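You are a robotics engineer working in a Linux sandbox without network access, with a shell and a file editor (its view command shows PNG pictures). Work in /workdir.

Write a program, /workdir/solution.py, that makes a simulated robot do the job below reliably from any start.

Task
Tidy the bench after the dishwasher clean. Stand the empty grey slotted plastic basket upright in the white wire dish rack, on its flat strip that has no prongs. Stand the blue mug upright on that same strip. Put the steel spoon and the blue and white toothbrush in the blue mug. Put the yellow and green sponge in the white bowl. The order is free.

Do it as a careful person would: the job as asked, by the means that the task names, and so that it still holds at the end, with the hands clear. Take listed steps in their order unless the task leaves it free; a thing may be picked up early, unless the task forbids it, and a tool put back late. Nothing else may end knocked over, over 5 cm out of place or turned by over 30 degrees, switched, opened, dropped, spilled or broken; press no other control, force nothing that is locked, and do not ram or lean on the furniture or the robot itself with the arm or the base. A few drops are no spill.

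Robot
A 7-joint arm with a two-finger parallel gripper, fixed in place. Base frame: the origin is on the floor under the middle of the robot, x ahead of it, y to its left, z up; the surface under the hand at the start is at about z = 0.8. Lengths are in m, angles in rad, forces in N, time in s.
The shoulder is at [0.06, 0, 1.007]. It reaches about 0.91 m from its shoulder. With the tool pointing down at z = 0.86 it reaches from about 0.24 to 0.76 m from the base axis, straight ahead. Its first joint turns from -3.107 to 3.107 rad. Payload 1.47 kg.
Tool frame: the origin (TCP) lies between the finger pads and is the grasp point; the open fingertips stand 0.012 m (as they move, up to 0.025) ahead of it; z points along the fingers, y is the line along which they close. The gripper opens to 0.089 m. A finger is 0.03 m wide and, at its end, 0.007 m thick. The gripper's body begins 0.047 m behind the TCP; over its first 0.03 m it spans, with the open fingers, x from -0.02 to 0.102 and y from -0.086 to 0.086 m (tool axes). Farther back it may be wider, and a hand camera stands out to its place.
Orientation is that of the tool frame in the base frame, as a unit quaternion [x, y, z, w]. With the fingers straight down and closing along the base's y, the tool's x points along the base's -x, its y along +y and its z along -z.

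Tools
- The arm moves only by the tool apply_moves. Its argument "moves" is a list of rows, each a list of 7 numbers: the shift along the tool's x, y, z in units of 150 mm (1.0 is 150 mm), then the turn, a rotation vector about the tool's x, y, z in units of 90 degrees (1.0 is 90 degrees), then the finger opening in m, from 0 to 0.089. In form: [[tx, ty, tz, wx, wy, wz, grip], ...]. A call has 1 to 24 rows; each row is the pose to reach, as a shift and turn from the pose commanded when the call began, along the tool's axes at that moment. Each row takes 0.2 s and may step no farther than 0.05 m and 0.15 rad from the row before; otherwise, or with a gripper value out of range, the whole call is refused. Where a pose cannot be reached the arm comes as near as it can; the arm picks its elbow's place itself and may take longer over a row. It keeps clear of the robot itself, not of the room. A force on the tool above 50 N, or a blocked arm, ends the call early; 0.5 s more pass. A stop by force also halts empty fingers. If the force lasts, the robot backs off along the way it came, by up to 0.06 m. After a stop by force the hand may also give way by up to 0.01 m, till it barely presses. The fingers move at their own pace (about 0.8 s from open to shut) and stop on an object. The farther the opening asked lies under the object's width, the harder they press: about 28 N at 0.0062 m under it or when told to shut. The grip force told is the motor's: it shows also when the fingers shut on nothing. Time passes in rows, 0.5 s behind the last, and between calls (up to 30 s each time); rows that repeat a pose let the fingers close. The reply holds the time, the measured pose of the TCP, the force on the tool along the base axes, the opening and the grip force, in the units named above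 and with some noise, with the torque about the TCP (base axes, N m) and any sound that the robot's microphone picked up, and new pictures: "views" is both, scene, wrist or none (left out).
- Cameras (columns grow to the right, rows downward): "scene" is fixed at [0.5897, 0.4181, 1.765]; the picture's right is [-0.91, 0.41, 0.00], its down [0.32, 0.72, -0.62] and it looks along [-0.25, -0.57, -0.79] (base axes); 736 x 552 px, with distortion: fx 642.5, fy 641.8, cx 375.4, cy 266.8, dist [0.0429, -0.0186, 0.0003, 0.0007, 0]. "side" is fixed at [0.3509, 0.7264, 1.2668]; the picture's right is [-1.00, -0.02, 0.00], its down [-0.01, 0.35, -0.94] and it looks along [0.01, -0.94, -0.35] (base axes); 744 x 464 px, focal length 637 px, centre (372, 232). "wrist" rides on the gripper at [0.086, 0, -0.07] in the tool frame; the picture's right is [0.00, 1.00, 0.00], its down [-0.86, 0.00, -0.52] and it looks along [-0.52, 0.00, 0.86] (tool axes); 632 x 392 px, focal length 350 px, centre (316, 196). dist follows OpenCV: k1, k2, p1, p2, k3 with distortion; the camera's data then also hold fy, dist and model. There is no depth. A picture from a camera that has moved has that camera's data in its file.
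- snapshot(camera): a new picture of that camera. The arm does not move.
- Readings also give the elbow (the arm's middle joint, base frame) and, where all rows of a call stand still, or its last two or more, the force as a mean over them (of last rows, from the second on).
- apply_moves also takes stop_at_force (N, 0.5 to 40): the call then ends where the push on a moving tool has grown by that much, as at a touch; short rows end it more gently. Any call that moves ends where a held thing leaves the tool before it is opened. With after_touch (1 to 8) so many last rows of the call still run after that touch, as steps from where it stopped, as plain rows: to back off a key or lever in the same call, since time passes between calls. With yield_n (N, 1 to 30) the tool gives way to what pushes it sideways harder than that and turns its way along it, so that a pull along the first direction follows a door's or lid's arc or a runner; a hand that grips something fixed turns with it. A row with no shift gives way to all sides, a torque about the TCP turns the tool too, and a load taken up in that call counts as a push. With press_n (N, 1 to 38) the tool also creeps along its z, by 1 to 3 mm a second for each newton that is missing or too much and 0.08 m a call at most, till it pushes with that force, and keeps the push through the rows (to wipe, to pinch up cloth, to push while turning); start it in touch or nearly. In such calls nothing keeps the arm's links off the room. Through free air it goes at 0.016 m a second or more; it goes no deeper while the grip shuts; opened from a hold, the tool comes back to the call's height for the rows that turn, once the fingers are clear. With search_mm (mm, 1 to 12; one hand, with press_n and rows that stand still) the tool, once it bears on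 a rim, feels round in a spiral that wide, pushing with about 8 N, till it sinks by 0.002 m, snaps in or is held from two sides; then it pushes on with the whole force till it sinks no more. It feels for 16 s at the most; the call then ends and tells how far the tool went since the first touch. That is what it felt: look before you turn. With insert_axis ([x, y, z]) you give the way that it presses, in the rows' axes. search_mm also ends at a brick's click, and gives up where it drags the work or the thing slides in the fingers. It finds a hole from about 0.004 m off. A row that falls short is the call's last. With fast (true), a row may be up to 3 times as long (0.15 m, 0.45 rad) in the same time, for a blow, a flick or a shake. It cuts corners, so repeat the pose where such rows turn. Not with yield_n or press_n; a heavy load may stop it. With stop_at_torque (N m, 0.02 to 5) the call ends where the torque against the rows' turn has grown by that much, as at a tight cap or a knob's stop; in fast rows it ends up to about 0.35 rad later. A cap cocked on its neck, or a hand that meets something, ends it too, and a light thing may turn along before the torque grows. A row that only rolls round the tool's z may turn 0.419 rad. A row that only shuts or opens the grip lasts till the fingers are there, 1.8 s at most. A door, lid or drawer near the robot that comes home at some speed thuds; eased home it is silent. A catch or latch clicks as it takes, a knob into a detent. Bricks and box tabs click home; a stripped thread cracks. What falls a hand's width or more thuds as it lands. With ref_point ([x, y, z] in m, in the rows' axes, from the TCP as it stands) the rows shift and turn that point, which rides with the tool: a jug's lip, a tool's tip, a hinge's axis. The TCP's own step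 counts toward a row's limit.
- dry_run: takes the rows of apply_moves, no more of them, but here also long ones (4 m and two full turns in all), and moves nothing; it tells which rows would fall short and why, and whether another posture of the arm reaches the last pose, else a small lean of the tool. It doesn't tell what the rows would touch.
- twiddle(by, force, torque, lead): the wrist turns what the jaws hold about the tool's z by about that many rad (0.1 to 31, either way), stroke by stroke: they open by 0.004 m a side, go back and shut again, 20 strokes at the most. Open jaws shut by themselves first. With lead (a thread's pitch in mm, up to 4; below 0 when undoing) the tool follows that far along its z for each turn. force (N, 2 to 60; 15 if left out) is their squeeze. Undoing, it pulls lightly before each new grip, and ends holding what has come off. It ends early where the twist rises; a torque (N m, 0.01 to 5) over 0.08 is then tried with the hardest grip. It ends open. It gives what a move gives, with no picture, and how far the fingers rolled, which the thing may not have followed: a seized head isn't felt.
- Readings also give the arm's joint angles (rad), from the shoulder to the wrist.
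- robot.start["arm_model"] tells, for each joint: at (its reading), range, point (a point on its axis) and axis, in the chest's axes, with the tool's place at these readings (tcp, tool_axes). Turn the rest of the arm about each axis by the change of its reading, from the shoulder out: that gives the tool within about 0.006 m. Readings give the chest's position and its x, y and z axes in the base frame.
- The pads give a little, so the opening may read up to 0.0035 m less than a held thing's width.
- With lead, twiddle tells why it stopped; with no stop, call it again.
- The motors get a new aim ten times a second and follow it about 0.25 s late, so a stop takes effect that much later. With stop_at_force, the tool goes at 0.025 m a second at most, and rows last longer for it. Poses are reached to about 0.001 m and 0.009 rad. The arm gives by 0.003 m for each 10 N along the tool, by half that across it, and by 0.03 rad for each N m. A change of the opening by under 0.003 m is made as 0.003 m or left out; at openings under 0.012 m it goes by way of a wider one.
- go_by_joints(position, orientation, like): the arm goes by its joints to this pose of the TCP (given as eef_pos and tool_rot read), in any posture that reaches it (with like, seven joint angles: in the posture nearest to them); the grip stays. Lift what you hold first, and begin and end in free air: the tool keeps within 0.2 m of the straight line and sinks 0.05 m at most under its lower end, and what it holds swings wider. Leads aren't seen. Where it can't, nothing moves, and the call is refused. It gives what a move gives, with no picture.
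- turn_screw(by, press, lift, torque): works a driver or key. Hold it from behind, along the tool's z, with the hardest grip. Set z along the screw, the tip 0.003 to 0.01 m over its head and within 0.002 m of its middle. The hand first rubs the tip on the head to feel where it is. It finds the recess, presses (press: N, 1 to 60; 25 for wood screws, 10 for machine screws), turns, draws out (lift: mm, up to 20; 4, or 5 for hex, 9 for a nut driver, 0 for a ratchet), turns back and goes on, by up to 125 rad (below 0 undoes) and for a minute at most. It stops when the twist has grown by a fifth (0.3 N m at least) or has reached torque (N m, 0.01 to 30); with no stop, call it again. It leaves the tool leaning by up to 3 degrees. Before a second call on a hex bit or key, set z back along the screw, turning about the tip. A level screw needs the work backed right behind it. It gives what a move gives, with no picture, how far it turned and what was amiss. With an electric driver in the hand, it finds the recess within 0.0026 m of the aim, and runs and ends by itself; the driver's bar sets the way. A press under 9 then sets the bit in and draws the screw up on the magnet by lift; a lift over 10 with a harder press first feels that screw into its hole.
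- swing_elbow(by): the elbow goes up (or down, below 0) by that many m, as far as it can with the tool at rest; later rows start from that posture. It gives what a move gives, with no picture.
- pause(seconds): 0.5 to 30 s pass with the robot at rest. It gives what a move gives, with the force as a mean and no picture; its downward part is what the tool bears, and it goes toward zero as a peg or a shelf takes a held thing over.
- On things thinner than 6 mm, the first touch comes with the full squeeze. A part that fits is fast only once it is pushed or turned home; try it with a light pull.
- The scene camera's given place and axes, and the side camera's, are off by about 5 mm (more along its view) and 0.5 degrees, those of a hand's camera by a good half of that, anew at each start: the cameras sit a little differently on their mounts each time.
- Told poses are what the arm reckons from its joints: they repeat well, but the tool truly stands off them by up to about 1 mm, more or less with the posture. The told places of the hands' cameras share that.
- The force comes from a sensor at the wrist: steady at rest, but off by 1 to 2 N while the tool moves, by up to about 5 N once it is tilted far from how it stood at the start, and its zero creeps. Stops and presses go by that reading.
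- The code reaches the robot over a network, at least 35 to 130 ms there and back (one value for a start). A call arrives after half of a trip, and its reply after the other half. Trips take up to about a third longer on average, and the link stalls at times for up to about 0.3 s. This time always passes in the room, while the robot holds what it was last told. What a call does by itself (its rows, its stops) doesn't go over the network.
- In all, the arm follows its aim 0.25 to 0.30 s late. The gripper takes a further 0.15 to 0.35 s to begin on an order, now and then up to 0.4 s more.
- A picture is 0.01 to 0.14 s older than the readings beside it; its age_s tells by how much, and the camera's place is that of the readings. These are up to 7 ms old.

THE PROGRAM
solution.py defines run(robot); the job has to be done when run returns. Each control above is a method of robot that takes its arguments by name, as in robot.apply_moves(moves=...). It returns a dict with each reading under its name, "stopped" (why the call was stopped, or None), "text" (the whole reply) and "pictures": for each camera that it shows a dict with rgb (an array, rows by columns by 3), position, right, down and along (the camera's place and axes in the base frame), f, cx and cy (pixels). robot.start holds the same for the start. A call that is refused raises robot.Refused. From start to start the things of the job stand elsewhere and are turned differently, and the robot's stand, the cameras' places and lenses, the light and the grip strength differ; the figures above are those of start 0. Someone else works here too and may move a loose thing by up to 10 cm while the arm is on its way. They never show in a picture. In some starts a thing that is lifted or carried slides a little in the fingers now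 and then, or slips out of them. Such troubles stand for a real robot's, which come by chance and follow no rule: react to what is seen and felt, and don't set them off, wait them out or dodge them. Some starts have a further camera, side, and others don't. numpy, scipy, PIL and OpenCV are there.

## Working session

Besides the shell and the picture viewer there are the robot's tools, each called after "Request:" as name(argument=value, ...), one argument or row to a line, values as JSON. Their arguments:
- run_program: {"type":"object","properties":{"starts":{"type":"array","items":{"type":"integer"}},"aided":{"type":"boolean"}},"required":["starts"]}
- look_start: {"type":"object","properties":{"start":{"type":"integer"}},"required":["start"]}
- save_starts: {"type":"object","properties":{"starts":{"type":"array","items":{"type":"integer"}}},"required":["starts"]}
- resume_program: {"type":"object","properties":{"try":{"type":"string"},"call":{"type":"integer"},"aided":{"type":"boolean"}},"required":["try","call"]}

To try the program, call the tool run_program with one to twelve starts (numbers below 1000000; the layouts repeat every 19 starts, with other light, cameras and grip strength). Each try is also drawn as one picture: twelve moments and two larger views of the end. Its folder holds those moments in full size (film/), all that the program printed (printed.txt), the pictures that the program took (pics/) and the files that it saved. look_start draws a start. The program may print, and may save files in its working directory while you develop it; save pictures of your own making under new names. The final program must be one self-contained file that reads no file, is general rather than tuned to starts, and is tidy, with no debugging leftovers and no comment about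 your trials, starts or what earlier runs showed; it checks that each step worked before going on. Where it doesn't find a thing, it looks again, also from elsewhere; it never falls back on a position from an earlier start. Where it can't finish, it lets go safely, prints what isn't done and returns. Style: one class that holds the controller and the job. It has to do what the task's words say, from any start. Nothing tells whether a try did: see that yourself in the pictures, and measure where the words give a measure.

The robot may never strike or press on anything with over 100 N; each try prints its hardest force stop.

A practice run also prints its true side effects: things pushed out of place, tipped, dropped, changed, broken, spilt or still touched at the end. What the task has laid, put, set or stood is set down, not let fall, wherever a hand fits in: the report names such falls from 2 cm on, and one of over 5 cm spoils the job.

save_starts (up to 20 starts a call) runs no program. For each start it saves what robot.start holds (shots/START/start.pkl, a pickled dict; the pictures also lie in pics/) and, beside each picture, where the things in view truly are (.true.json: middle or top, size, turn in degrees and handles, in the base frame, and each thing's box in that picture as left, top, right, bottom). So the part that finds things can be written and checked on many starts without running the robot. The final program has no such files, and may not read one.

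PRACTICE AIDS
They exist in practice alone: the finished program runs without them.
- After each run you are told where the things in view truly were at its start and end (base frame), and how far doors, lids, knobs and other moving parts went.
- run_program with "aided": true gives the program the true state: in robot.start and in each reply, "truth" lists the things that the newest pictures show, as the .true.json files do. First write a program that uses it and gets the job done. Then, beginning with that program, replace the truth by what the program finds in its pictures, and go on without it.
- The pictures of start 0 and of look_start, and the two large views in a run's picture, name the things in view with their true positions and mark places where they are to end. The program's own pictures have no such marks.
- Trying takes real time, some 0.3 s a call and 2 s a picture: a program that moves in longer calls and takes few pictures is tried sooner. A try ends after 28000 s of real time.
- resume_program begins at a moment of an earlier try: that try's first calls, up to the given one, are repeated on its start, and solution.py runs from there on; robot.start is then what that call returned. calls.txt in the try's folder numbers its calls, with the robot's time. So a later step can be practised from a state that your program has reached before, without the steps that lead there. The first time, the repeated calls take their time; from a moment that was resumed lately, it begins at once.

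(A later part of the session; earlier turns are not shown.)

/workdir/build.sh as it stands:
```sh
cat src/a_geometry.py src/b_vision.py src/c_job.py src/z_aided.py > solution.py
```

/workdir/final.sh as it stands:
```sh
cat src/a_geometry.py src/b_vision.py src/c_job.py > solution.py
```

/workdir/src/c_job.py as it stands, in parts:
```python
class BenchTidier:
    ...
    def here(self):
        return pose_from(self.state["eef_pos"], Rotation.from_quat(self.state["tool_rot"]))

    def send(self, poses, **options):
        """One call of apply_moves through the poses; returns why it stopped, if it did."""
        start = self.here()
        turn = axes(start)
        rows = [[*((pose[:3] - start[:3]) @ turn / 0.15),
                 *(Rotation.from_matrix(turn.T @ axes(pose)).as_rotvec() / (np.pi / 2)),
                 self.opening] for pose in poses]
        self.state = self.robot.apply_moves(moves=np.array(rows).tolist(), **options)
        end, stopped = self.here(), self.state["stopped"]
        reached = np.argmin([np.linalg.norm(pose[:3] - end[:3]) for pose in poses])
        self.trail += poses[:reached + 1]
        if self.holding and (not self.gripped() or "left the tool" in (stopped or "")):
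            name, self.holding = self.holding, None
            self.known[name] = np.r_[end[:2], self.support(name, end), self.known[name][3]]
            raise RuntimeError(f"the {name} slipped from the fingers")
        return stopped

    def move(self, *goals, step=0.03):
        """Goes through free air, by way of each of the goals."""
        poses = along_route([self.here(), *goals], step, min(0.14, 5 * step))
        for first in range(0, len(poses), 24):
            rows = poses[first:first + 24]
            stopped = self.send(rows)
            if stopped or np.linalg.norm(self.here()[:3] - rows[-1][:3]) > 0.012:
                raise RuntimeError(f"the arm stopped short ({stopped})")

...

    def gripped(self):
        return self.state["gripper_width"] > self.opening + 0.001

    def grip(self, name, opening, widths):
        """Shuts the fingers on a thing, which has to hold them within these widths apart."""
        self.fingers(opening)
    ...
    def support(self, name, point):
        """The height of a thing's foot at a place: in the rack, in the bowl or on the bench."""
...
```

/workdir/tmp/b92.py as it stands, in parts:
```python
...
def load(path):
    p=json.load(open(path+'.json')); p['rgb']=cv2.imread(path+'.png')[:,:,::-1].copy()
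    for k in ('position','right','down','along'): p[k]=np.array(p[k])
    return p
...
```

Request:
run_program(
  starts=[92,94,1049,1032,1066,1013,1046,1051,1068,1073,1060,1007],
  aided=true,
)

```text
start 92: the program ran to its end; ended at 463 s after 252 calls; force stops 0; side effects: none; picture: runs/036_start92/film.png
truly, at the start (base frame, m): cutlery basket middle [0.529, -0.202, 0.891], turned -95.0 degrees; drainer top [0.407, -0.57, 0.824], turned -90.0 degrees; used mug middle [0.368, -0.001, 0.847], turned -108.0 degrees; spoon middle [0.369, -0.266, 0.809], turned -4.0 degrees; toothbrush middle [0.259, -0.094, 0.808], turned -108.0 degrees; sponge middle [0.741, 0.001, 0.816]; used cereal bowl middle [0.72, -0.21, 0.834], turned -90.0 degrees
truly, at the end (base frame, m): cutlery basket middle [0.409, -0.611, 0.915], turned 180.0 degrees; used mug middle [0.414, -0.447, 0.871], turned -76.0 degrees; spoon middle [0.404, -0.458, 0.916], turned 80.0 degrees; toothbrush middle [0.413, -0.438, 0.918], turned -92.0 degrees; sponge middle [0.722, -0.208, 0.841]; used cereal bowl middle [0.72, -0.21, 0.834], turned -90.0 degrees; measuring cup middle [0.574, 0.157, 0.828], turned -125.0 degrees; lid middle [0.87, -0.1, 1.027], turned -90.0 degrees
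truly, parts that move: kitchen scale tare button slides from 0 (shut) to 2 (open) mm: -0 at the start, -0 to -0 on the way, -0 at the end; spray bottle trigger turns from 0 (shut) to 20 (open) degrees: -0 at the start, -0 to -0 on the way, -0 at the end; left bench drawer slides from 0 (shut) to 420 (open) mm: 0 at the start, 0 to 0 on the way, 0 at the end; right bench drawer slides from 0 (shut) to 420 (open) mm: 0 at the start, 0 to 0 on the way, 0 at the end

start 94: the program ran to its end; ended at 336 s after 181 calls; force stops 0; side effects: none; picture: runs/036_start94/film.png
truly, at the start (base frame, m): cutlery basket middle [0.529, -0.252, 0.891], turned -95.0 degrees; drainer top [0.407, -0.62, 0.824], turned -90.0 degrees; used mug middle [0.352, 0.038, 0.847], turned 55.0 degrees; spoon middle [0.369, -0.316, 0.809], turned -4.0 degrees; toothbrush middle [0.288, -0.123, 0.808], turned 14.0 degrees; sponge middle [0.581, -0.067, 0.816]; used cereal bowl middle [0.72, -0.26, 0.834], turned -90.0 degrees; lid middle [0.87, -0.15, 1.027], turned -90.0 degrees; spray bottle trigger middle [0.88, -0.254, 1.025], turned to -0.0 degrees (shut 0.0, open 20.0); measuring cup middle [0.574, 0.107, 0.828], turned -125.0 degrees; left bench drawer middle [0.44, -0.118, 0.674], slid to 0.0 (shut 0.0, open 0.42)
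truly, at the end (base frame, m): cutlery basket middle [0.407, -0.66, 0.915], turned -180.0 degrees; drainer top [0.407, -0.62, 0.824], turned -90.0 degrees; used mug middle [0.419, -0.493, 0.871], turned -55.0 degrees; spoon middle [0.394, -0.501, 0.908], turned 53.0 degrees; toothbrush middle [0.416, -0.491, 0.917], turned -88.0 degrees; sponge middle [0.716, -0.258, 0.841]; used cereal bowl middle [0.72, -0.26, 0.834], turned -90.0 degrees; measuring cup middle [0.574, 0.107, 0.828], turned -125.0 degrees
truly, parts that move: spray bottle trigger turns from 0 (shut) to 20 (open) degrees: -0 at the start, -0 to -0 on the way, -0 at the end; left bench drawer slides from 0 (shut) to 420 (open) mm: 0 at the start, 0 to 0 on the way, 0 at the end; kitchen scale tare button slides from 0 (shut) to 2 (open) mm: -0 at the start, -0 to -0 on the way, -0 at the end; right bench drawer slides from 0 (shut) to 420 (open) mm: 0 at the start, 0 to 0 on the way, 0 at the end

start 1049: the program ran to its end; ended at 409 s after 219 calls; force stops 0; side effects: none; picture: runs/036_start1049/film.png
truly, at the start (base frame, m): cutlery basket middle [0.529, -0.302, 0.891], turned -95.0 degrees; drainer top [0.407, -0.67, 0.824], turned -90.0 degrees; used mug middle [0.323, -0.04, 0.847], turned -75.0 degrees; spoon middle [0.369, -0.366, 0.809], turned -4.0 degrees; toothbrush middle [0.287, -0.189, 0.808], turned 11.0 degrees; sponge middle [0.586, -0.184, 0.816]; used cereal bowl middle [0.74, -0.229, 0.834], turned -83.0 degrees; measuring cup middle [0.574, 0.057, 0.828], turned -125.0 degrees; left bench drawer middle [0.44, -0.168, 0.674], slid to 0.0 (shut 0.0, open 0.42)
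truly, at the end (base frame, m): cutlery basket middle [0.408, -0.708, 0.915], turned 180.0 degrees; drainer top [0.407, -0.67, 0.824], turned -90.0 degrees; used mug middle [0.419, -0.54, 0.871], turned -68.0 degrees; spoon middle [0.392, -0.541, 0.909], turned 48.0 degrees; toothbrush middle [0.412, -0.53, 0.921], turned -98.0 degrees; sponge middle [0.741, -0.229, 0.841]; used cereal bowl middle [0.74, -0.229, 0.834], turned -83.0 degrees; measuring cup middle [0.574, 0.057, 0.828], turned -125.0 degrees; baking soda lid middle [0.8, 0.08, 0.895], turned -90.0 degrees
truly, parts that move: left bench drawer slides from 0 (shut) to 420 (open) mm: 0 at the start, 0 to 0 on the way, 0 at the end; spray bottle trigger turns from 0 (shut) to 20 (open) degrees: -0 at the start, -0 to -0 on the way, -0 at the end; kitchen scale tare button slides from 0 (shut) to 2 (open) mm: -0 at the start, -0 to -0 on the way, -0 at the end; right bench drawer slides from 0 (shut) to 420 (open) mm: 0 at the start, 0 to 0 on the way, 0 at the end

start 1032: the program ran to its end; ended at 316 s after 164 calls; force stops 0; side effects: none; picture: runs/036_start1032/film.png
truly, at the start (base frame, m): cutlery basket middle [0.588, 0.302, 0.891], turned -50.0 degrees; drainer top [0.761, -0.044, 0.824], turned -45.0 degrees; used mug middle [0.334, 0.317, 0.847], turned -77.0 degrees; spoon middle [0.52, 0.144, 0.809], turned 41.0 degrees; toothbrush middle [0.42, 0.128, 0.808], turned 61.0 degrees; sponge middle [0.499, 0.339, 0.816]; used cereal bowl middle [0.756, 0.423, 0.834], turned -133.0 degrees
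truly, at the end (base frame, m): cutlery basket middle [0.792, -0.077, 0.915], turned -135.0 degrees; used mug middle [0.676, 0.048, 0.871], turned -22.0 degrees; spoon middle [0.669, 0.03, 0.907], turned 120.0 degrees; toothbrush middle [0.668, 0.049, 0.919], turned -43.0 degrees; sponge middle [0.757, 0.424, 0.841]; used cereal bowl middle [0.756, 0.423, 0.834], turned -133.0 degrees
truly, parts that move: kitchen scale tare button slides from 0 (shut) to 2 (open) mm: -0 at the start, -0 to -0 on the way, -0 at the end; spray bottle trigger turns from 0 (shut) to 20 (open) degrees: -0 at the start, -0 to -0 on the way, -0 at the end; left bench drawer slides from 0 (shut) to 420 (open) mm: 0 at the start, 0 to 0 on the way, 0 at the end; right bench drawer slides from 0 (shut) to 420 (open) mm: 0 at the start, 0 to 0 on the way, 0 at the end

start 1066: the program ran to its end; ended at 328 s after 169 calls; force stops 0; side effects: none; picture: runs/036_start1066/film.png
truly, at the start (base frame, m): cutlery basket middle [0.623, 0.337, 0.891], turned -50.0 degrees; drainer top [0.797, -0.009, 0.824], turned -45.0 degrees; used mug middle [0.281, 0.442, 0.847], turned -5.0 degrees; spoon middle [0.555, 0.179, 0.809], turned 41.0 degrees; toothbrush middle [0.451, 0.204, 0.808], turned 71.0 degrees; sponge middle [0.578, 0.451, 0.816]; used cereal bowl middle [0.763, 0.467, 0.834], turned -45.0 degrees
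truly, at the end (base frame, m): cutlery basket middle [0.823, -0.042, 0.915], turned -134.0 degrees; drainer top [0.797, -0.009, 0.824], turned -45.0 degrees; used mug middle [0.713, 0.083, 0.871], turned -25.0 degrees; spoon middle [0.705, 0.065, 0.907], turned 114.0 degrees; toothbrush middle [0.709, 0.085, 0.918], turned -46.0 degrees; sponge middle [0.771, 0.47, 0.842]; used cereal bowl middle [0.763, 0.467, 0.834], turned -45.0 degrees
truly, parts that move: spray bottle trigger turns from 0 (shut) to 20 (open) degrees: -0 at the start, -0 to -0 on the way, -0 at the end; left bench drawer slides from 0 (shut) to 420 (open) mm: 0 at the start, 0 to 0 on the way, 0 at the end; kitchen scale tare button slides from 0 (shut) to 2 (open) mm: -0 at the start, -0 to -0 on the way, -0 at the end; right bench drawer slides from 0 (shut) to 420 (open) mm: 0 at the start, 0 to 0 on the way, 0 at the end

start 1013: the program ran to its end; ended at 314 s after 164 calls; force stops 0; side effects: none; picture: runs/036_start1013/film.png
truly, at the start (base frame, m): cutlery basket middle [0.588, 0.302, 0.891], turned -50.0 degrees; drainer top [0.761, -0.044, 0.824], turned -45.0 degrees; used mug middle [0.334, 0.317, 0.847], turned -77.0 degrees; spoon middle [0.52, 0.144, 0.809], turned 41.0 degrees; toothbrush middle [0.42, 0.128, 0.808], turned 61.0 degrees; sponge middle [0.499, 0.339, 0.816]; used cereal bowl middle [0.756, 0.423, 0.834], turned -133.0 degrees
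truly, at the end (base frame, m): cutlery basket middle [0.792, -0.079, 0.915], turned -134.0 degrees; drainer top [0.761, -0.044, 0.824], turned -45.0 degrees; used mug middle [0.675, 0.052, 0.871], turned -20.0 degrees; spoon middle [0.672, 0.035, 0.907], turned 118.0 degrees; toothbrush middle [0.669, 0.054, 0.919], turned -41.0 degrees; sponge middle [0.758, 0.424, 0.841]; used cereal bowl middle [0.756, 0.423, 0.834], turned -133.0 degrees
truly, parts that move: kitchen scale tare button slides from 0 (shut) to 2 (open) mm: -0 at the start, -0 to -0 on the way, -0 at the end; spray bottle trigger turns from 0 (shut) to 20 (open) degrees: -0 at the start, -0 to -0 on the way, -0 at the end; left bench drawer slides from 0 (shut) to 420 (open) mm: 0 at the start, 0 to 0 on the way, 0 at the end; right bench drawer slides from 0 (shut) to 420 (open) mm: 0 at the start, 0 to 0 on the way, 0 at the end

start 1046: the program ran to its end; ended at 331 s after 180 calls; force stops 0; side effects: none; picture: runs/036_start1046/film.png
truly, at the start (base frame, m): cutlery basket middle [0.588, 0.302, 0.891], turned -50.0 degrees; drainer top [0.761, -0.045, 0.824], turned -45.0 degrees; used mug middle [0.22, 0.321, 0.847], turned -85.0 degrees; spoon middle [0.52, 0.144, 0.809], turned 41.0 degrees; toothbrush middle [0.386, 0.184, 0.808], turned -44.0 degrees; sponge middle [0.535, 0.523, 0.816]; used cereal bowl middle [0.726, 0.466, 0.834], turned -45.0 degrees
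truly, at the end (base frame, m): cutlery basket middle [0.791, -0.076, 0.915], turned -135.0 degrees; used mug middle [0.676, 0.048, 0.871], turned -26.0 degrees; spoon middle [0.67, 0.031, 0.907], turned 120.0 degrees; toothbrush middle [0.666, 0.05, 0.92], turned -43.0 degrees; sponge middle [0.727, 0.465, 0.841]; used cereal bowl middle [0.726, 0.466, 0.834], turned -45.0 degrees
truly, parts that move: spray bottle trigger turns from 0 (shut) to 20 (open) degrees: -0 at the start, -0 to -0 on the way, -0 at the end; left bench drawer slides from 0 (shut) to 420 (open) mm: 0 at the start, 0 to 0 on the way, 0 at the end; right bench drawer slides from 0 (shut) to 420 (open) mm: 0 at the start, 0 to 0 on the way, 0 at the end; kitchen scale tare button slides from 0 (shut) to 2 (open) mm: -0 at the start, -0 to -0 on the way, -0 at the end

start 1051: the program ran to its end; ended at 392 s after 206 calls; force stops 0; side effects: none; picture: runs/036_start1051/film.png
truly, at the start (base frame, m): cutlery basket middle [0.588, 0.302, 0.891], turned -50.0 degrees; drainer top [0.761, -0.044, 0.824], turned -45.0 degrees; used mug middle [0.334, 0.317, 0.847], turned -77.0 degrees; spoon middle [0.52, 0.144, 0.809], turned 41.0 degrees; toothbrush middle [0.42, 0.128, 0.808], turned 61.0 degrees; sponge middle [0.499, 0.339, 0.816]; used cereal bowl middle [0.756, 0.423, 0.834], turned -133.0 degrees; measuring cup middle [0.365, 0.588, 0.828], turned -80.0 degrees; left bench drawer middle [0.43, 0.335, 0.674], slid to 0.0 (shut 0.0, open 0.42)
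truly, at the end (base frame, m): cutlery basket middle [0.791, -0.072, 0.915], turned -135.0 degrees; drainer top [0.761, -0.044, 0.824], turned -45.0 degrees; used mug middle [0.676, 0.057, 0.871], turned -26.0 degrees; spoon middle [0.678, 0.043, 0.916], turned 135.0 degrees; toothbrush middle [0.67, 0.062, 0.918], turned -41.0 degrees; sponge middle [0.755, 0.424, 0.841]; used cereal bowl middle [0.756, 0.423, 0.834], turned -133.0 degrees
truly, parts that move: left bench drawer slides from 0 (shut) to 420 (open) mm: 0 at the start, 0 to 0 on the way, 0 at the end; kitchen scale tare button slides from 0 (shut) to 2 (open) mm: -0 at the start, -0 to -0 on the way, -0 at the end; spray bottle trigger turns from 0 (shut) to 20 (open) degrees: -0 at the start, -0 to -0 on the way, -0 at the end; right bench drawer slides from 0 (shut) to 420 (open) mm: 0 at the start, 0 to 0 on the way, 0 at the end

start 1068: the program ran to its end; ended at 402 s after 209 calls; force stops 0; side effects: none; picture: runs/036_start1068/film.png
truly, at the start (base frame, m): cutlery basket middle [0.529, -0.302, 0.891], turned -95.0 degrees; drainer top [0.407, -0.67, 0.824], turned -90.0 degrees; used mug middle [0.323, -0.04, 0.847], turned -75.0 degrees; spoon middle [0.369, -0.366, 0.809], turned -4.0 degrees; toothbrush middle [0.287, -0.189, 0.808], turned 11.0 degrees; sponge middle [0.586, -0.184, 0.816]; used cereal bowl middle [0.74, -0.229, 0.834], turned -83.0 degrees; measuring cup middle [0.574, 0.057, 0.828], turned -125.0 degrees
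truly, at the end (base frame, m): cutlery basket middle [0.401, -0.711, 0.915], turned -180.0 degrees; drainer top [0.407, -0.67, 0.824], turned -90.0 degrees; used mug middle [0.411, -0.546, 0.871], turned -64.0 degrees; spoon middle [0.391, -0.554, 0.907], turned 73.0 degrees; toothbrush middle [0.397, -0.539, 0.92], turned -99.0 degrees; sponge middle [0.739, -0.23, 0.841]; used cereal bowl middle [0.74, -0.229, 0.834], turned -83.0 degrees; measuring cup middle [0.574, 0.057, 0.828], turned -125.0 degrees; baking soda lid middle [0.8, 0.08, 0.895], turned -90.0 degrees
truly, parts that move: spray bottle trigger turns from 0 (shut) to 20 (open) degrees: -0 at the start, -0 to -0 on the way, -0 at the end; left bench drawer slides from 0 (shut) to 420 (open) mm: 0 at the start, 0 to 0 on the way, 0 at the end; kitchen scale tare button slides from 0 (shut) to 2 (open) mm: -0 at the start, -0 to -0 on the way, -0 at the end; right bench drawer slides from 0 (shut) to 420 (open) mm: 0 at the start, 0 to 0 on the way, 0 at the end

start 1073: the program ran to its end; ended at 310 s after 162 calls; force stops 0; side effects: none; picture: runs/036_start1073/film.png
truly, at the start (base frame, m): cutlery basket middle [0.552, 0.337, 0.891], turned -50.0 degrees; drainer top [0.726, -0.009, 0.824], turned -45.0 degrees; used mug middle [0.307, 0.248, 0.847], turned 67.0 degrees; spoon middle [0.484, 0.179, 0.809], turned 41.0 degrees; toothbrush middle [0.396, 0.087, 0.808], turned -41.0 degrees; sponge middle [0.439, 0.487, 0.816]; used cereal bowl middle [0.665, 0.508, 0.834], turned 137.0 degrees
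truly, at the end (base frame, m): cutlery basket middle [0.756, -0.044, 0.915], turned -135.0 degrees; used mug middle [0.639, 0.087, 0.871], turned -12.0 degrees; spoon middle [0.637, 0.069, 0.907], turned 131.0 degrees; toothbrush middle [0.627, 0.082, 0.919], turned -42.0 degrees; sponge middle [0.663, 0.505, 0.841]; used cereal bowl middle [0.665, 0.508, 0.834], turned 137.0 degrees
truly, parts that move: kitchen scale tare button slides from 0 (shut) to 2 (open) mm: -0 at the start, -0 to -0 on the way, -0 at the end; spray bottle trigger turns from 0 (shut) to 20 (open) degrees: -0 at the start, -0 to -0 on the way, -0 at the end; left bench drawer slides from 0 (shut) to 420 (open) mm: 0 at the start, 0 to 0 on the way, 0 at the end; right bench drawer slides from 0 (shut) to 420 (open) mm: 0 at the start, 0 to 0 on the way, 0 at the end

start 1060: the program ran to its end; ended at 385 s after 191 calls; force stops 0; side effects: sponge was dropped, not set down; sponge was let fall 9 cm into its place; picture: runs/036_start1060/film.png
truly, at the start (base frame, m): cutlery basket middle [0.579, 0.148, 0.891], turned -95.0 degrees; drainer top [0.47, -0.228, 0.824], turned -86.0 degrees; used mug middle [0.435, 0.449, 0.847], turned 96.0 degrees; spoon middle [0.419, 0.084, 0.809], turned -4.0 degrees; toothbrush middle [0.29, 0.211, 0.808], turned -85.0 degrees; sponge middle [0.556, 0.332, 0.816]; used cereal bowl middle [0.77, 0.14, 0.834], turned -90.0 degrees
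truly, at the end (base frame, m): cutlery basket middle [0.463, -0.161, 0.915], turned -176.0 degrees; drainer top [0.47, -0.228, 0.824], turned -86.0 degrees; used mug middle [0.487, -0.328, 0.871], turned 60.0 degrees; spoon middle [0.499, -0.359, 0.907], turned 155.0 degrees; toothbrush middle [0.488, -0.338, 0.919], turned 3.0 degrees; sponge middle [0.765, 0.142, 0.842]; used cereal bowl middle [0.77, 0.14, 0.834], turned -90.0 degrees; dish rack middle [0.553, -0.222, 0.863], turned -86.0 degrees
truly, parts that move: spray bottle trigger turns from 0 (shut) to 20 (open) degrees: -0 at the start, -0 to -0 on the way, -0 at the end; left bench drawer slides from 0 (shut) to 420 (open) mm: 0 at the start, 0 to 0 on the way, 0 at the end; right bench drawer slides from 0 (shut) to 420 (open) mm: 0 at the start, 0 to 0 on the way, 0 at the end; kitchen scale tare button slides from 0 (shut) to 2 (open) mm: -0 at the start, -0 to -0 on the way, -0 at the end

start 1007: the program ran to its end; ended at 353 s after 185 calls; force stops 0; side effects: none; picture: runs/036_start1007/film.png
truly, at the start (base frame, m): cutlery basket middle [0.529, -0.202, 0.891], turned -95.0 degrees; drainer top [0.407, -0.57, 0.824], turned -90.0 degrees; used mug middle [0.349, 0.114, 0.847], turned -55.0 degrees; spoon middle [0.369, -0.266, 0.809], turned -4.0 degrees; toothbrush middle [0.309, -0.174, 0.808], turned -27.0 degrees; sponge middle [0.558, -0.043, 0.816]; used cereal bowl middle [0.718, -0.065, 0.834], turned 175.0 degrees
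truly, at the end (base frame, m): cutlery basket middle [0.407, -0.614, 0.915], turned -180.0 degrees; drainer top [0.407, -0.57, 0.824], turned -90.0 degrees; used mug middle [0.416, -0.44, 0.871], turned -64.0 degrees; spoon middle [0.395, -0.449, 0.907], turned 69.0 degrees; toothbrush middle [0.422, -0.443, 0.915], turned -83.0 degrees; sponge middle [0.711, -0.062, 0.841]; used cereal bowl middle [0.718, -0.064, 0.834], turned 175.0 degrees; measuring cup middle [0.574, 0.157, 0.828], turned -125.0 degrees; lid middle [0.87, -0.1, 1.027], turned -90.0 degrees; mug middle [0.83, -0.15, 1.427], turned -140.0 degrees
truly, parts that move: kitchen scale tare button slides from 0 (shut) to 2 (open) mm: -0 at the start, -0 to -0 on the way, -0 at the end; spray bottle trigger turns from 0 (shut) to 20 (open) degrees: -0 at the start, -0 to -0 on the way, -0 at the end
```

```bash
cd /workdir && grep -n -E "sponge|bowl|TROUBLE" runs/036_start1060/debug.txt | cut -c1-220; cat tmp/trace.py; for d in runs/036_*; do echo "$d: $(grep -E 'TROUBLE|Not done' $d/debug.txt | cut -c1-150)"; done
```

```text
2:[0 t=0] match bowl 0.7 0.79 [0.764 0.138 0.8   0.084] err 6mm -0deg z=1.20
5:[0 t=0] match sponge 0.7 0.69 [ 0.556  0.356  0.8   -0.085] err 24mm 25deg z=1.20
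31:[61 t=156] match bowl 0.13 0.96 [ 0.766  0.144  0.8   -0.116] err 6mm 0deg z=1.10
32:[65 t=161] match sponge 0.13 1.00 [0.554 0.331 0.8   2.592] err 2mm -2deg z=1.10
33:[68 t=166] match sponge 0.13 0.94 [0.548 0.337 0.8   2.626] err 9mm -0deg z=0.95
35:[70 t=170] match sponge 0.13 0.91 [0.548 0.337 0.8   2.626] err 10mm -0deg z=0.88
37:[72 t=176] grip sponge 0.0432 8.9
38:[73 t=181] TROUBLE the sponge slipped from the fingers | None [0.758 0.142 0.954 0.203 0.167 0.003]
39:[80 t=188] match bowl 0.13 0.81 [ 0.765  0.143  0.8   -0.016] err 6mm 0deg z=1.10
40:[83 t=191] match sponge 0.13 0.99 [0.768 0.14  0.825 0.134] err 1mm -2deg z=1.10
41:[86 t=194] match sponge 0.13 0.97 [0.762 0.142 0.825 0.172] err 7mm 0deg z=0.98
43:[88 t=197] match sponge 0.13 0.88 [0.767 0.141 0.825 0.172] err 2mm 0deg z=0.90
45:[90 t=204] grip sponge 0.0436 7.3
46:[92 t=205] match bowl 0.13 0.54 [0.768 0.145 0.8   0.089] err 5mm 0deg z=0.93
47:[93 t=209] feel sponge False [ 0. -0. -0.] [0.4, -0.2, 1.6] 0.0436
48:[93 t=209] release sponge [ 0.757  0.141  0.857  0.209  0.13  -0.006]
49:[99 t=217] match bowl 0.13 0.82 [0.765 0.143 0.8   0.032] err 6mm -0deg z=1.10
50:[102 t=219] match sponge 0.13 0.99 [0.763 0.143 0.825 0.187] err 3mm 1deg z=1.10
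85:[180 t=371] match bowl 0.13 0.82 [ 0.765  0.143  0.8   -0.032] err 6mm 0deg z=1.10
86:[183 t=373] match sponge 0.13 0.98 [0.765 0.143 0.825 0.187] err 1mm 1deg z=1.10
import sys; sys.path.insert(0,'tmp')
from data import *
np.set_printoptions(precision=3,suppress=True,linewidth=200)
st,log=pickle.load(open(sys.argv[1]+'/log.pkl','rb')); name=sys.argv[2]; a,b=int(sys.argv[3]),int(sys.argv[4])
last=st
for i,(n,k,r) in enumerate(log):
    if 'eef_pos' in r: last=r
    if not a<=i+1<=b: continue
    t=[t for t in r.get('truth',[]) if ns['NAMES'].get(t['name'])==name]
    R=Rotation.from_quat(last['tool_rot']); p=ns['pose_from'](last['eef_pos'],R)
    s=''
    if t: t=t[0]; s=f"{np.array(t['centre'])} yaw {t.get('yaw')} tilt {t.get('tilt')} in tool {R.inv().apply(np.array(t['centre'])-last['eef_pos'])}"
    print(i+1,n[:5],len(k.get('moves',[])),f"t={last['time']:.1f}",p[:5],f"w={last['gripper_width']:.4f} f={last['grip_force']:.0f}",s,(r.get('stopped') or '')[:45],r.get('sound',''))
runs/036_start1007: 
runs/036_start1013: 
runs/036_start1032: 
runs/036_start1046: 
runs/036_start1049: [16 t=49] TROUBLE the basket slipped from the fingers | stopped in row 22: the held thing left the tool; the commanded pose is now the measured one [ 
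[154 t=306] TROUBLE the toothbrush slipped from the fingers | stopped in row 6: the held thing left the tool; the commanded pose is now the measured o
runs/036_start1051: [99 t=208] TROUBLE the spoon slipped from the fingers | stopped in row 4: the held thing left the tool; the commanded pose is now the measured one [ 0
runs/036_start1060: [73 t=181] TROUBLE the sponge slipped from the fingers | None [0.758 0.142 0.954 0.203 0.167 0.003]
runs/036_start1066: 
runs/036_start1068: [103 t=220] TROUBLE the spoon slipped from the fingers | stopped in row 7: the held thing left the tool; the commanded pose is now the measured one [ 
[149 t=303] TROUBLE the toothbrush slipped from the fingers | stopped in row 14: the held thing left the tool; the commanded pose is now the measured 
runs/036_start1073: 
runs/036_start92: [120 t=235] TROUBLE the spoon slipped from the fingers | stopped in row 5: the held thing left the tool; the commanded pose is now the measured one [ 
[190 t=362] TROUBLE the toothbrush slipped from the fingers | stopped in row 7: the held thing left the tool; the commanded pose is now the measured o
runs/036_start94: 
```

View /workdir/runs/036_start1060/film.png

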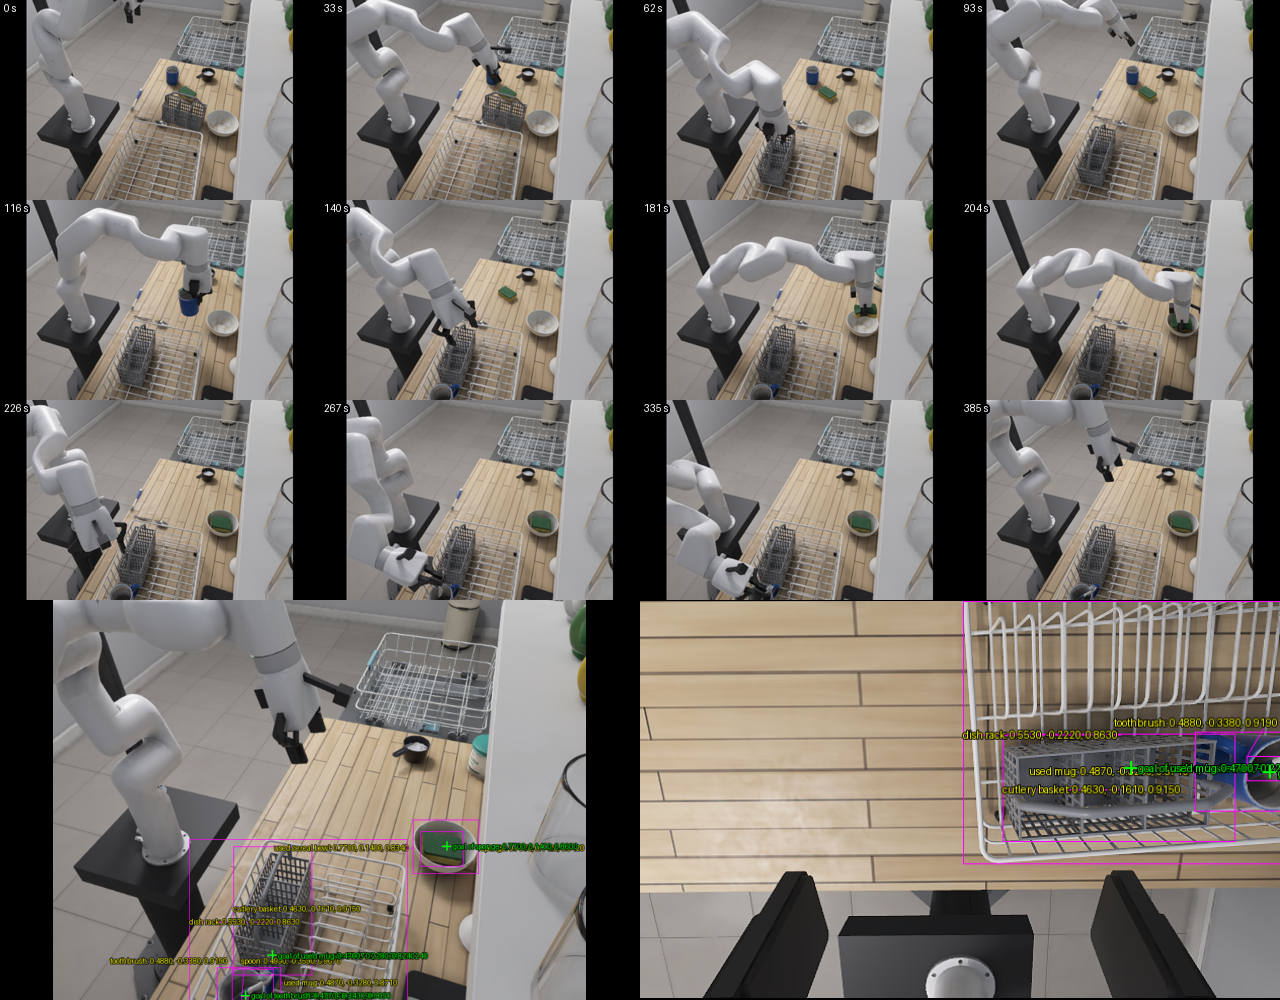

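```bash
cd /workdir && python3 tmp/trace.py runs/036_start1060 sponge 70 78; cat > tmp/spw.py <<'EOF'
import glob,pickle,os,numpy as np
rows=[]
for path in sorted(glob.glob('/workdir/runs/03[06]_*'))+sorted(glob.glob('/workdir/runs/02[0-6]_*'))+sorted(glob.glob('/workdir/runs/01[5-9]_*')):
    if not os.path.exists(path+'/log.pkl'): continue
    st,log=pickle.load(open(path+'/log.pkl','rb'))
    w=[(r['gripper_width'],r['grip_force'],'L' if 'left the tool' in (r.get('stopped') or '') else '') for n,k,r in log if n=='apply_moves' and abs(k['moves'][-1][6]-0.042)<1e-6]
    if w: print(path[14:],' '.join(f'{a*1000:.1f}/{b:.0f}{c}' for a,b,c in w))
    e=[(r['gripper_width']-k['moves'][-1][6],r['grip_force']) for n,k,r in log if n=='apply_moves' and k['moves'][-1][6] in (0.032,0.04,0.06) and r['grip_force']<30]
    rows+=e
print('free fingers: width-opening, force',np.percentile(rows,[0,5,50,95,100],axis=0).round(4).T)
EOF
python3 tmp/spw.py
```

```text
70 snaps 0 t=170.1 [ 0.549  0.338  0.88  -0.516 -0.002] w=0.0888 f=0 [0.556 0.332 0.816] yaw None tilt None in tool [0.009 0.002 0.064]  
71 apply 10 t=172.9 [ 0.548  0.336  0.83  -0.516 -0.002] w=0.0888 f=0 [0.556 0.332 0.816] yaw None tilt None in tool [0.009 0.    0.014]  
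72 apply 3 t=175.5 [ 0.549  0.337  0.833 -0.514  0.008] w=0.0432 f=9 [0.556 0.332 0.816] yaw None tilt None in tool [0.008 0.001 0.017]  
73 apply 23 t=180.9 [0.758 0.142 0.954 0.203 0.167] w=0.0413 f=8 [0.769 0.144 0.936] yaw None tilt None in tool [0.008 0.    0.019]  
74 snaps 0 t=180.9 [0.758 0.142 0.954 0.203 0.167] w=0.0413 f=8 [0.769 0.144 0.936] yaw None tilt None in tool [0.008 0.    0.019]  
75 apply 3 t=182.6 [0.758 0.142 0.954 0.203 0.167] w=0.0663 f=0 [0.769 0.14  0.841] yaw None tilt None in tool [-0.009  0.005  0.113]  
76 apply 7 t=184.7 [0.751 0.14  1.054 0.204 0.607] w=0.0663 f=0 [0.769 0.14  0.841] yaw None tilt None in tool [-0.107  0.004  0.185]  
77 apply 3 t=186.3 [0.751 0.14  1.054 0.204 0.607] w=0.0888 f=0 [0.769 0.14  0.841] yaw None tilt None in tool [-0.107  0.004  0.185]  
78 apply 3 t=187.7 [0.707 0.132 1.099 0.204 0.589] w=0.0888 f=0 [0.769 0.14  0.841] yaw None tilt None in tool [-0.091  0.004  0.25 ]  
030_start72 44.9/10 44.4/8 44.4/8
030_start73 44.3/8 43.7/7 43.7/7 44.0/7
030_start76 44.5/9 44.0/7 44.0/8
030_start77 44.8/7 44.5/7 44.5/7
030_start78 44.1/9 43.5/7 43.5/7 43.5/7
030_start79 45.2/8 44.9/8 44.9/7
030_start80 44.4/8 44.0/6 44.0/8 44.0/8
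030_start81 45.1/9 44.8/7 44.8/8
030_start82 44.4/9 43.9/7 43.9/7
030_start83 44.5/8 44.1/7 44.1/8
030_start84 44.8/8 44.5/6 44.5/8
030_start85 44.1/8 43.7/8 43.7/7
036_start1007 44.4/8 44.0/7 44.0/7
036_start1013 45.1/8 44.9/7 44.9/7
036_start1032 44.0/9 43.6/7 43.6/7
036_start1046 45.6/8 45.2/7 45.2/7
036_start1049 43.7/9 43.7/8 43.7/8 44.1/7
036_start1051 44.4/8 43.9/7 43.9/8
036_start1060 43.2/9 41.3/8 43.6/7 43.6/8 43.6/8
036_start1066 43.9/9 43.6/8 43.6/8 43.6/7
036_start1068 44.5/8 44.0/7 44.0/8 44.0/8
036_start1073 43.5/8 43.2/7 43.2/8
036_start92 44.6/9 43.9/8 43.9/7 43.9/8
036_start94 45.1/9 44.8/7 44.8/7
022_start37 44.9/9 44.6/7 44.6/8 44.6/8
022_start58 44.8/8 44.1/7 44.4/7 44.4/8
022_start65 45.2/8 44.5/7 44.8/7 44.8/8
022_start66 44.0/8 43.6/8 43.6/7 44.0/8
022_start67 44.8/8 44.3/6 44.3/7 44.3/7
022_start68 43.7/8 43.3/6 43.3/6 43.3/7
022_start69 44.8/8 44.3/7 44.3/8 44.8/8
022_start70 44.8/8 44.5/7 44.5/6 44.5/7
022_start72 44.9/9 44.0/7 44.4/8 44.4/8 44.4/8 44.0/8 44.0/7 44.0/8
022_start73 44.0/8 43.1/7 43.1/7 43.7/7 43.7/8
022_start74 44.5/9 43.9/7 43.9/7 43.9/8
022_start75 44.8/8 44.1/7 44.5/7 44.5/8
free fingers: width-opening, force [[-8.e-04 -5.e-04  0.e+00  5.e-04  6.e-04]
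 [ 0.e+00  0.e+00  1.e-01  2.e-01  8.e-01]]
```

```bash
cd /workdir && cat > tmp/holds.py <<'EOF'
import glob,pickle,os,re,numpy as np,collections
A=collections.defaultdict(list)
for path in sorted(glob.glob('/workdir/runs/03[06]_*'))+sorted(glob.glob('/workdir/runs/02[0-6]_*')):
    if not os.path.exists(path+'/log.pkl'): continue
    st,log=pickle.load(open(path+'/log.pkl','rb'))
    grips={int(m[1]):m[2] for m in re.finditer(r'\[(\d+) t=\d+\] grip (\w+)',open(path+'/debug.txt').read())}
    name=None
    for i,(n,k,r) in enumerate(log,1):
        if i in grips: name=grips[i]; op=k['moves'][-1][6]
        if name and n=='apply_moves':
            if k['moves'][-1][6]!=op: name=None; continue
            left='left the tool' in (r.get('stopped') or '')
            A[name,left].append((r['gripper_width']*1000,r['grip_force']))
            if left: print(path[14:],i,name,'left',r['gripper_width'],r['grip_force'],r.get('sound'))
for k in sorted(A): print(k,len(A[k]),np.percentile(A[k],[0,1,50,99,100],axis=0).round(1).T.tolist())
EOF
python3 tmp/holds.py
```

```text
030_start77 146 toothbrush left 0.0 20.7 None
030_start81 130 toothbrush left 0.0 22.4 None
030_start82 15 basket left 0.0 22.5 None
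030_start85 96 spoon left 0.0 22.8 None
036_start1049 16 basket left 0.0 21.7 None
036_start1049 154 toothbrush left 0.0 21.6 None
036_start1051 99 spoon left 0.0 22.8 None
036_start1068 103 spoon left 0.0 22.5 None
036_start1068 149 toothbrush left 0.0 22.1 None
036_start92 120 spoon left 0.0 23.2 None
036_start92 190 toothbrush left 0.0 22.3 None
022_start37 101 spoon left 0.0 19.3 None
022_start37 151 toothbrush left 0.0 21.1 None
022_start58 102 spoon left 0.0 20.2 None
022_start67 123 toothbrush left 0.0 17.0 None
022_start73 23 basket left 0.0 22.5 None
022_start73 147 spoon left 0.0 22.4 None
022_start73 168 spoon left 0.0 22.9 None
022_start73 192 spoon left 0.0 22.4 None
('basket', False) 164 [[9.2, 9.2, 9.6, 9.7, 9.7], [19.4, 19.8, 27.8, 28.4, 28.6]]
('basket', True) 3 [[0.0, 0.0, 0.0, 0.0, 0.0], [21.7, 21.7, 22.5, 22.5, 22.5]]
('mug', False) 198 [[7.1, 7.1, 7.6, 8.1, 8.1], [19.6, 19.9, 27.8, 28.5, 28.8]]
('sponge', False) 134 [[41.3, 43.1, 44.1, 45.2, 45.6], [6.4, 6.4, 7.5, 9.3, 9.7]]
('spoon', False) 274 [[2.6, 2.6, 10.8, 11.6, 11.6], [0.5, 17.4, 27.7, 28.5, 28.7]]
('spoon', True) 9 [[0.0, 0.0, 0.0, 0.0, 0.0], [19.3, 19.4, 22.5, 23.2, 23.2]]
('toothbrush', False) 260 [[0.0, 8.4, 9.9, 10.9, 10.9], [19.4, 19.7, 27.8, 28.6, 28.7]]
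('toothbrush', True) 7 [[0.0, 0.0, 0.0, 0.0, 0.0], [17.0, 17.2, 21.6, 22.4, 22.4]]
```

```bash
cd /workdir && cat > tmp/holds2.py <<'EOF'
import glob,pickle,os,re,numpy as np,collections
for path in sorted(glob.glob('/workdir/runs/03[06]_*'))+sorted(glob.glob('/workdir/runs/02[0-6]_*')):
    if not os.path.exists(path+'/log.pkl'): continue
    st,log=pickle.load(open(path+'/log.pkl','rb'))
    grips={int(m[1]):m[2] for m in re.finditer(r'\[(\d+) t=\d+\] grip (\w+)',open(path+'/debug.txt').read())}
    name=None
    for i,(n,k,r) in enumerate(log,1):
        if i in grips: name=grips[i]; op=k['moves'][-1][6]
        if name and n=='apply_moves':
            if k['moves'][-1][6]!=op: name=None; continue
            if name!='sponge' and 'left the tool' not in (r.get('stopped') or '') and (r['grip_force']<15 or r['gripper_width']<0.001):
                print(path[14:],name,i)
                for j in range(i-2,i+4):
                    q=log[j-1]; print('    ',j,q[0],len(q[1].get('moves',[])),q[2].get('time'),q[2].get('gripper_width'),q[2].get('grip_force'),q[2].get('eef_pos'),(q[2].get('stopped') or '')[:50])
EOF
python3 tmp/holds2.py
```

```text
030_start73 toothbrush 128
     126 apply_moves 9 269.2 0.0325 0.1 [0.2529, -0.1228, 0.8315] 
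     127 apply_moves 10 271.1 0.0325 0.0 [0.2532, -0.123, 0.8248] stopped in row 6: the force on the tool changed by
     128 apply_moves 3 272.8 0.0 20.5 [0.2532, -0.123, 0.8248] 
     129 snapshot 0 None None None None 
     130 apply_moves 3 274.6 0.0248 0.1 [0.2533, -0.1232, 0.8252] 
     131 apply_moves 8 276.8 0.0248 0.1 [0.2964, -0.1503, 0.9246] 
022_start58 spoon 101
     99 apply_moves 10 194.3 0.0325 0.1 [0.4955, 0.1194, 0.8247] stopped in row 7: the force on the tool changed by
     100 apply_moves 3 196.2 0.0109 28.3 [0.4956, 0.1195, 0.8251] 
     101 apply_moves 24 201.7 0.0091 0.5 [0.4771, 0.3114, 1.0356] 
     102 apply_moves 12 202.4 0.0 20.2 [0.482, 0.3077, 1.0373] stopped in row 1: the held thing left the tool; th
     103 snapshot 0 None None None None 
     104 apply_moves 3 204.4 0.0248 0.1 [0.4823, 0.3076, 1.0375] 
```

```bash
cd /workdir && python3 - <<'EOF'
p='src/c_job.py'; s=open(p).read()
old=s[s.index('        if self.holding and (not self.gripped() or'):s.index('    def move(self, *goals')]
new='''        if self.holding and (not self.gripped() or "left the tool" in (stopped or "")):
            self.check_hold()
        return stopped

    def check_hold(self):
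        """Lets the fingers settle, and stops the step if they have indeed lost their thing."""
        self.state = self.robot.pause(seconds=1)
        if not self.gripped():
            name, self.holding, pose = self.holding, None, self.here()
            self.known[name] = np.r_[pose[:2], self.support(name, pose), self.known[name][3]]
            raise RuntimeError(f"the {name} slipped from the fingers")

'''
s=s.replace(old,new)
old='''    def gripped(self):
        return self.state["gripper_width"] > self.opening + 0.001
'''
new='''    def gripped(self):
        """Whether a thing holds the fingers apart, or bears on them where they are not shut."""
        bearing = self.opening > 0 and self.state["grip_force"] > 3
        return bearing or self.state["gripper_width"] > self.opening + 0.001
'''
assert old in s; s=s.replace(old,new)
open(p,'w').write(s)
EOF
sed -n 68,135p src/c_job.py; grep -h -o -E "TROUBLE [a-z' ]+" runs/0[123]*/debug.txt | sort | uniq -c | sort -rn; grep -l -E "(mug|sponge) slipped" runs/*/debug.txt runs/*/printed.txt
```

```text
        return True

    def feasible(self, plans, strained=False):
        """The routes of the plans that the arm can follow, cheapest first."""
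        for _, route in sorted(plans, key=lambda plan: plan[0]):
            untried = not any(alike(route[1], grasp) for grasp in self.failed)
            if untried and self.reachable(route, strained):
                yield route

    def best(self, plans):
        """The cheapest route that the arm follows with ease, or failing that at its limits."""
        for route in itertools.chain(self.feasible(plans), self.feasible(plans, strained=True)):
            return route
        raise RuntimeError("no way within the arm's reach")

    # ---- Moving

    def here(self):
        return pose_from(self.state["eef_pos"], Rotation.from_quat(self.state["tool_rot"]))

    def send(self, poses, **options):
        """One call of apply_moves through the poses; returns why it stopped, if it did."""
        start = self.here()
        turn = axes(start)
        rows = [[*((pose[:3] - start[:3]) @ turn / 0.15),
                 *(Rotation.from_matrix(turn.T @ axes(pose)).as_rotvec() / (np.pi / 2)),
                 self.opening] for pose in poses]
        self.state = self.robot.apply_moves(moves=np.array(rows).tolist(), **options)
        end, stopped = self.here(), self.state["stopped"]
        reached = np.argmin([np.linalg.norm(pose[:3] - end[:3]) for pose in poses])
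        self.trail += poses[:reached + 1]
        if self.holding and (not self.gripped() or "left the tool" in (stopped or "")):
            self.check_hold()
        return stopped

    def check_hold(self):
        """Lets the fingers settle, and stops the step if they have indeed lost their thing."""
        self.state = self.robot.pause(seconds=1)
        if not self.gripped():
            name, self.holding, pose = self.holding, None, self.here()
            self.known[name] = np.r_[pose[:2], self.support(name, pose), self.known[name][3]]
            raise RuntimeError(f"the {name} slipped from the fingers")

    def move(self, *goals, step=0.03):
        """Goes through free air, by way of each of the goals."""
        poses = along_route([self.here(), *goals], step, min(0.14, 5 * step))
        for first in range(0, len(poses), 24):
            rows = poses[first:first + 24]
            stopped = self.send(rows)
            if stopped or np.linalg.norm(self.here()[:3] - rows[-1][:3]) > 0.012:
                raise RuntimeError(f"the arm stopped short ({stopped})")

    def feel(self, goal, step=0.005, force=5):
        """Goes slowly toward the goal; returns whether something was touched on the way."""
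        while True:
            poses = between(self.here(), goal, step, 0.03)
            if self.send(poses[:24], stop_at_force=force):
                return True
            if len(poses) <= 24:
                return False

    def fingers(self, opening):
        self.opening = opening
        self.send([self.here()] * 3)

    def gripped(self):
        """Whether a thing holds the fingers apart, or bears on them where they are not shut."""
        bearing = self.opening > 0 and self.state["grip_force"] > 3
     20 TROUBLE the spoon slipped from the fingers 
     17 TROUBLE the toothbrush slipped from the fingers 
     14 TROUBLE no way within the arm's reach 
     12 TROUBLE the fingers missed the toothbrush 
      7 TROUBLE the basket slipped from the fingers 
      4 TROUBLE the hand met something on its way to the mug 
      3 TROUBLE the hand met something on its way to the sponge 
      1 TROUBLE the sponge slipped from the fingers 
      1 TROUBLE the fingers missed the mug 
      1 TROUBLE the arm stopped short 
runs/009_start29/debug.txt
runs/009_start30/debug.txt
runs/009_start31/debug.txt
runs/009_start32/debug.txt
runs/009_start33/debug.txt
runs/009_start34/debug.txt
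runs/009_start35/debug.txt
runs/009_start36/debug.txt
runs/036_start1060/debug.txt
runs/004_start0/printed.txt
```

```bash
cd /workdir && sh build.sh && python3 -c "import solution" && cat tmp/report.py | head -40
```

```text
import sys,glob,pickle,re
sys.path.insert(0,'/workdir/tmp')
from data import *
np.set_printoptions(precision=2,suppress=True,linewidth=200)
for path in sorted(glob.glob(sys.argv[1]),key=lambda p:(p[:9],int(p.split('start')[1]))):
    st,log=pickle.load(open(path+'/log.pkl','rb'))
    L={}
    for n,k,r in log:
        for t in r.get('truth',[]): L[ns['NAMES'].get(t['name'],'_'+t['name'])]=t
    T=true_spots(L.values()); rack=T.get('rack',true_spots(st['truth']).get('rack'))
    s=''
    if rack is not None:
        for n in('basket','mug'):
            r=ns['relative'](T[n],rack); s+=f" {n[0]}({r[0]*1000:.0f},{(r[1]+.083)*1000:.0f},t{L[n]['tilt']})"
    for n in('spoon','toothbrush'):
        if n in L: s+=f" {n[0]}({ns['apart'](np.array(L[n]['centre']),T['mug'])*1000:.0f},z{L[n]['centre'][2]:.3f})"
    s+=f" sp({ns['apart'](T['sponge'],T['bowl'])*1000:.0f})"
    f=max(np.linalg.norm(r['wrist_force']) for n,k,r in log if 'wrist_force' in r)
    print(path[5:],f"t={log[-1][2]['time']:.0f}",s,f'F{f:.0f}')
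    for l in open(path+'/debug.txt'):
        if 'TROUBLE' in l: m=re.match(r'(\[.*?\]) TROUBLE (.*?) \|.*(\[.*\])',l); print('     ',m[1],m[2][:70],np.array([float(x) for x in m[3][1:-1].split()]))
        elif l.startswith('Not done'): print('     ',l.strip())
```

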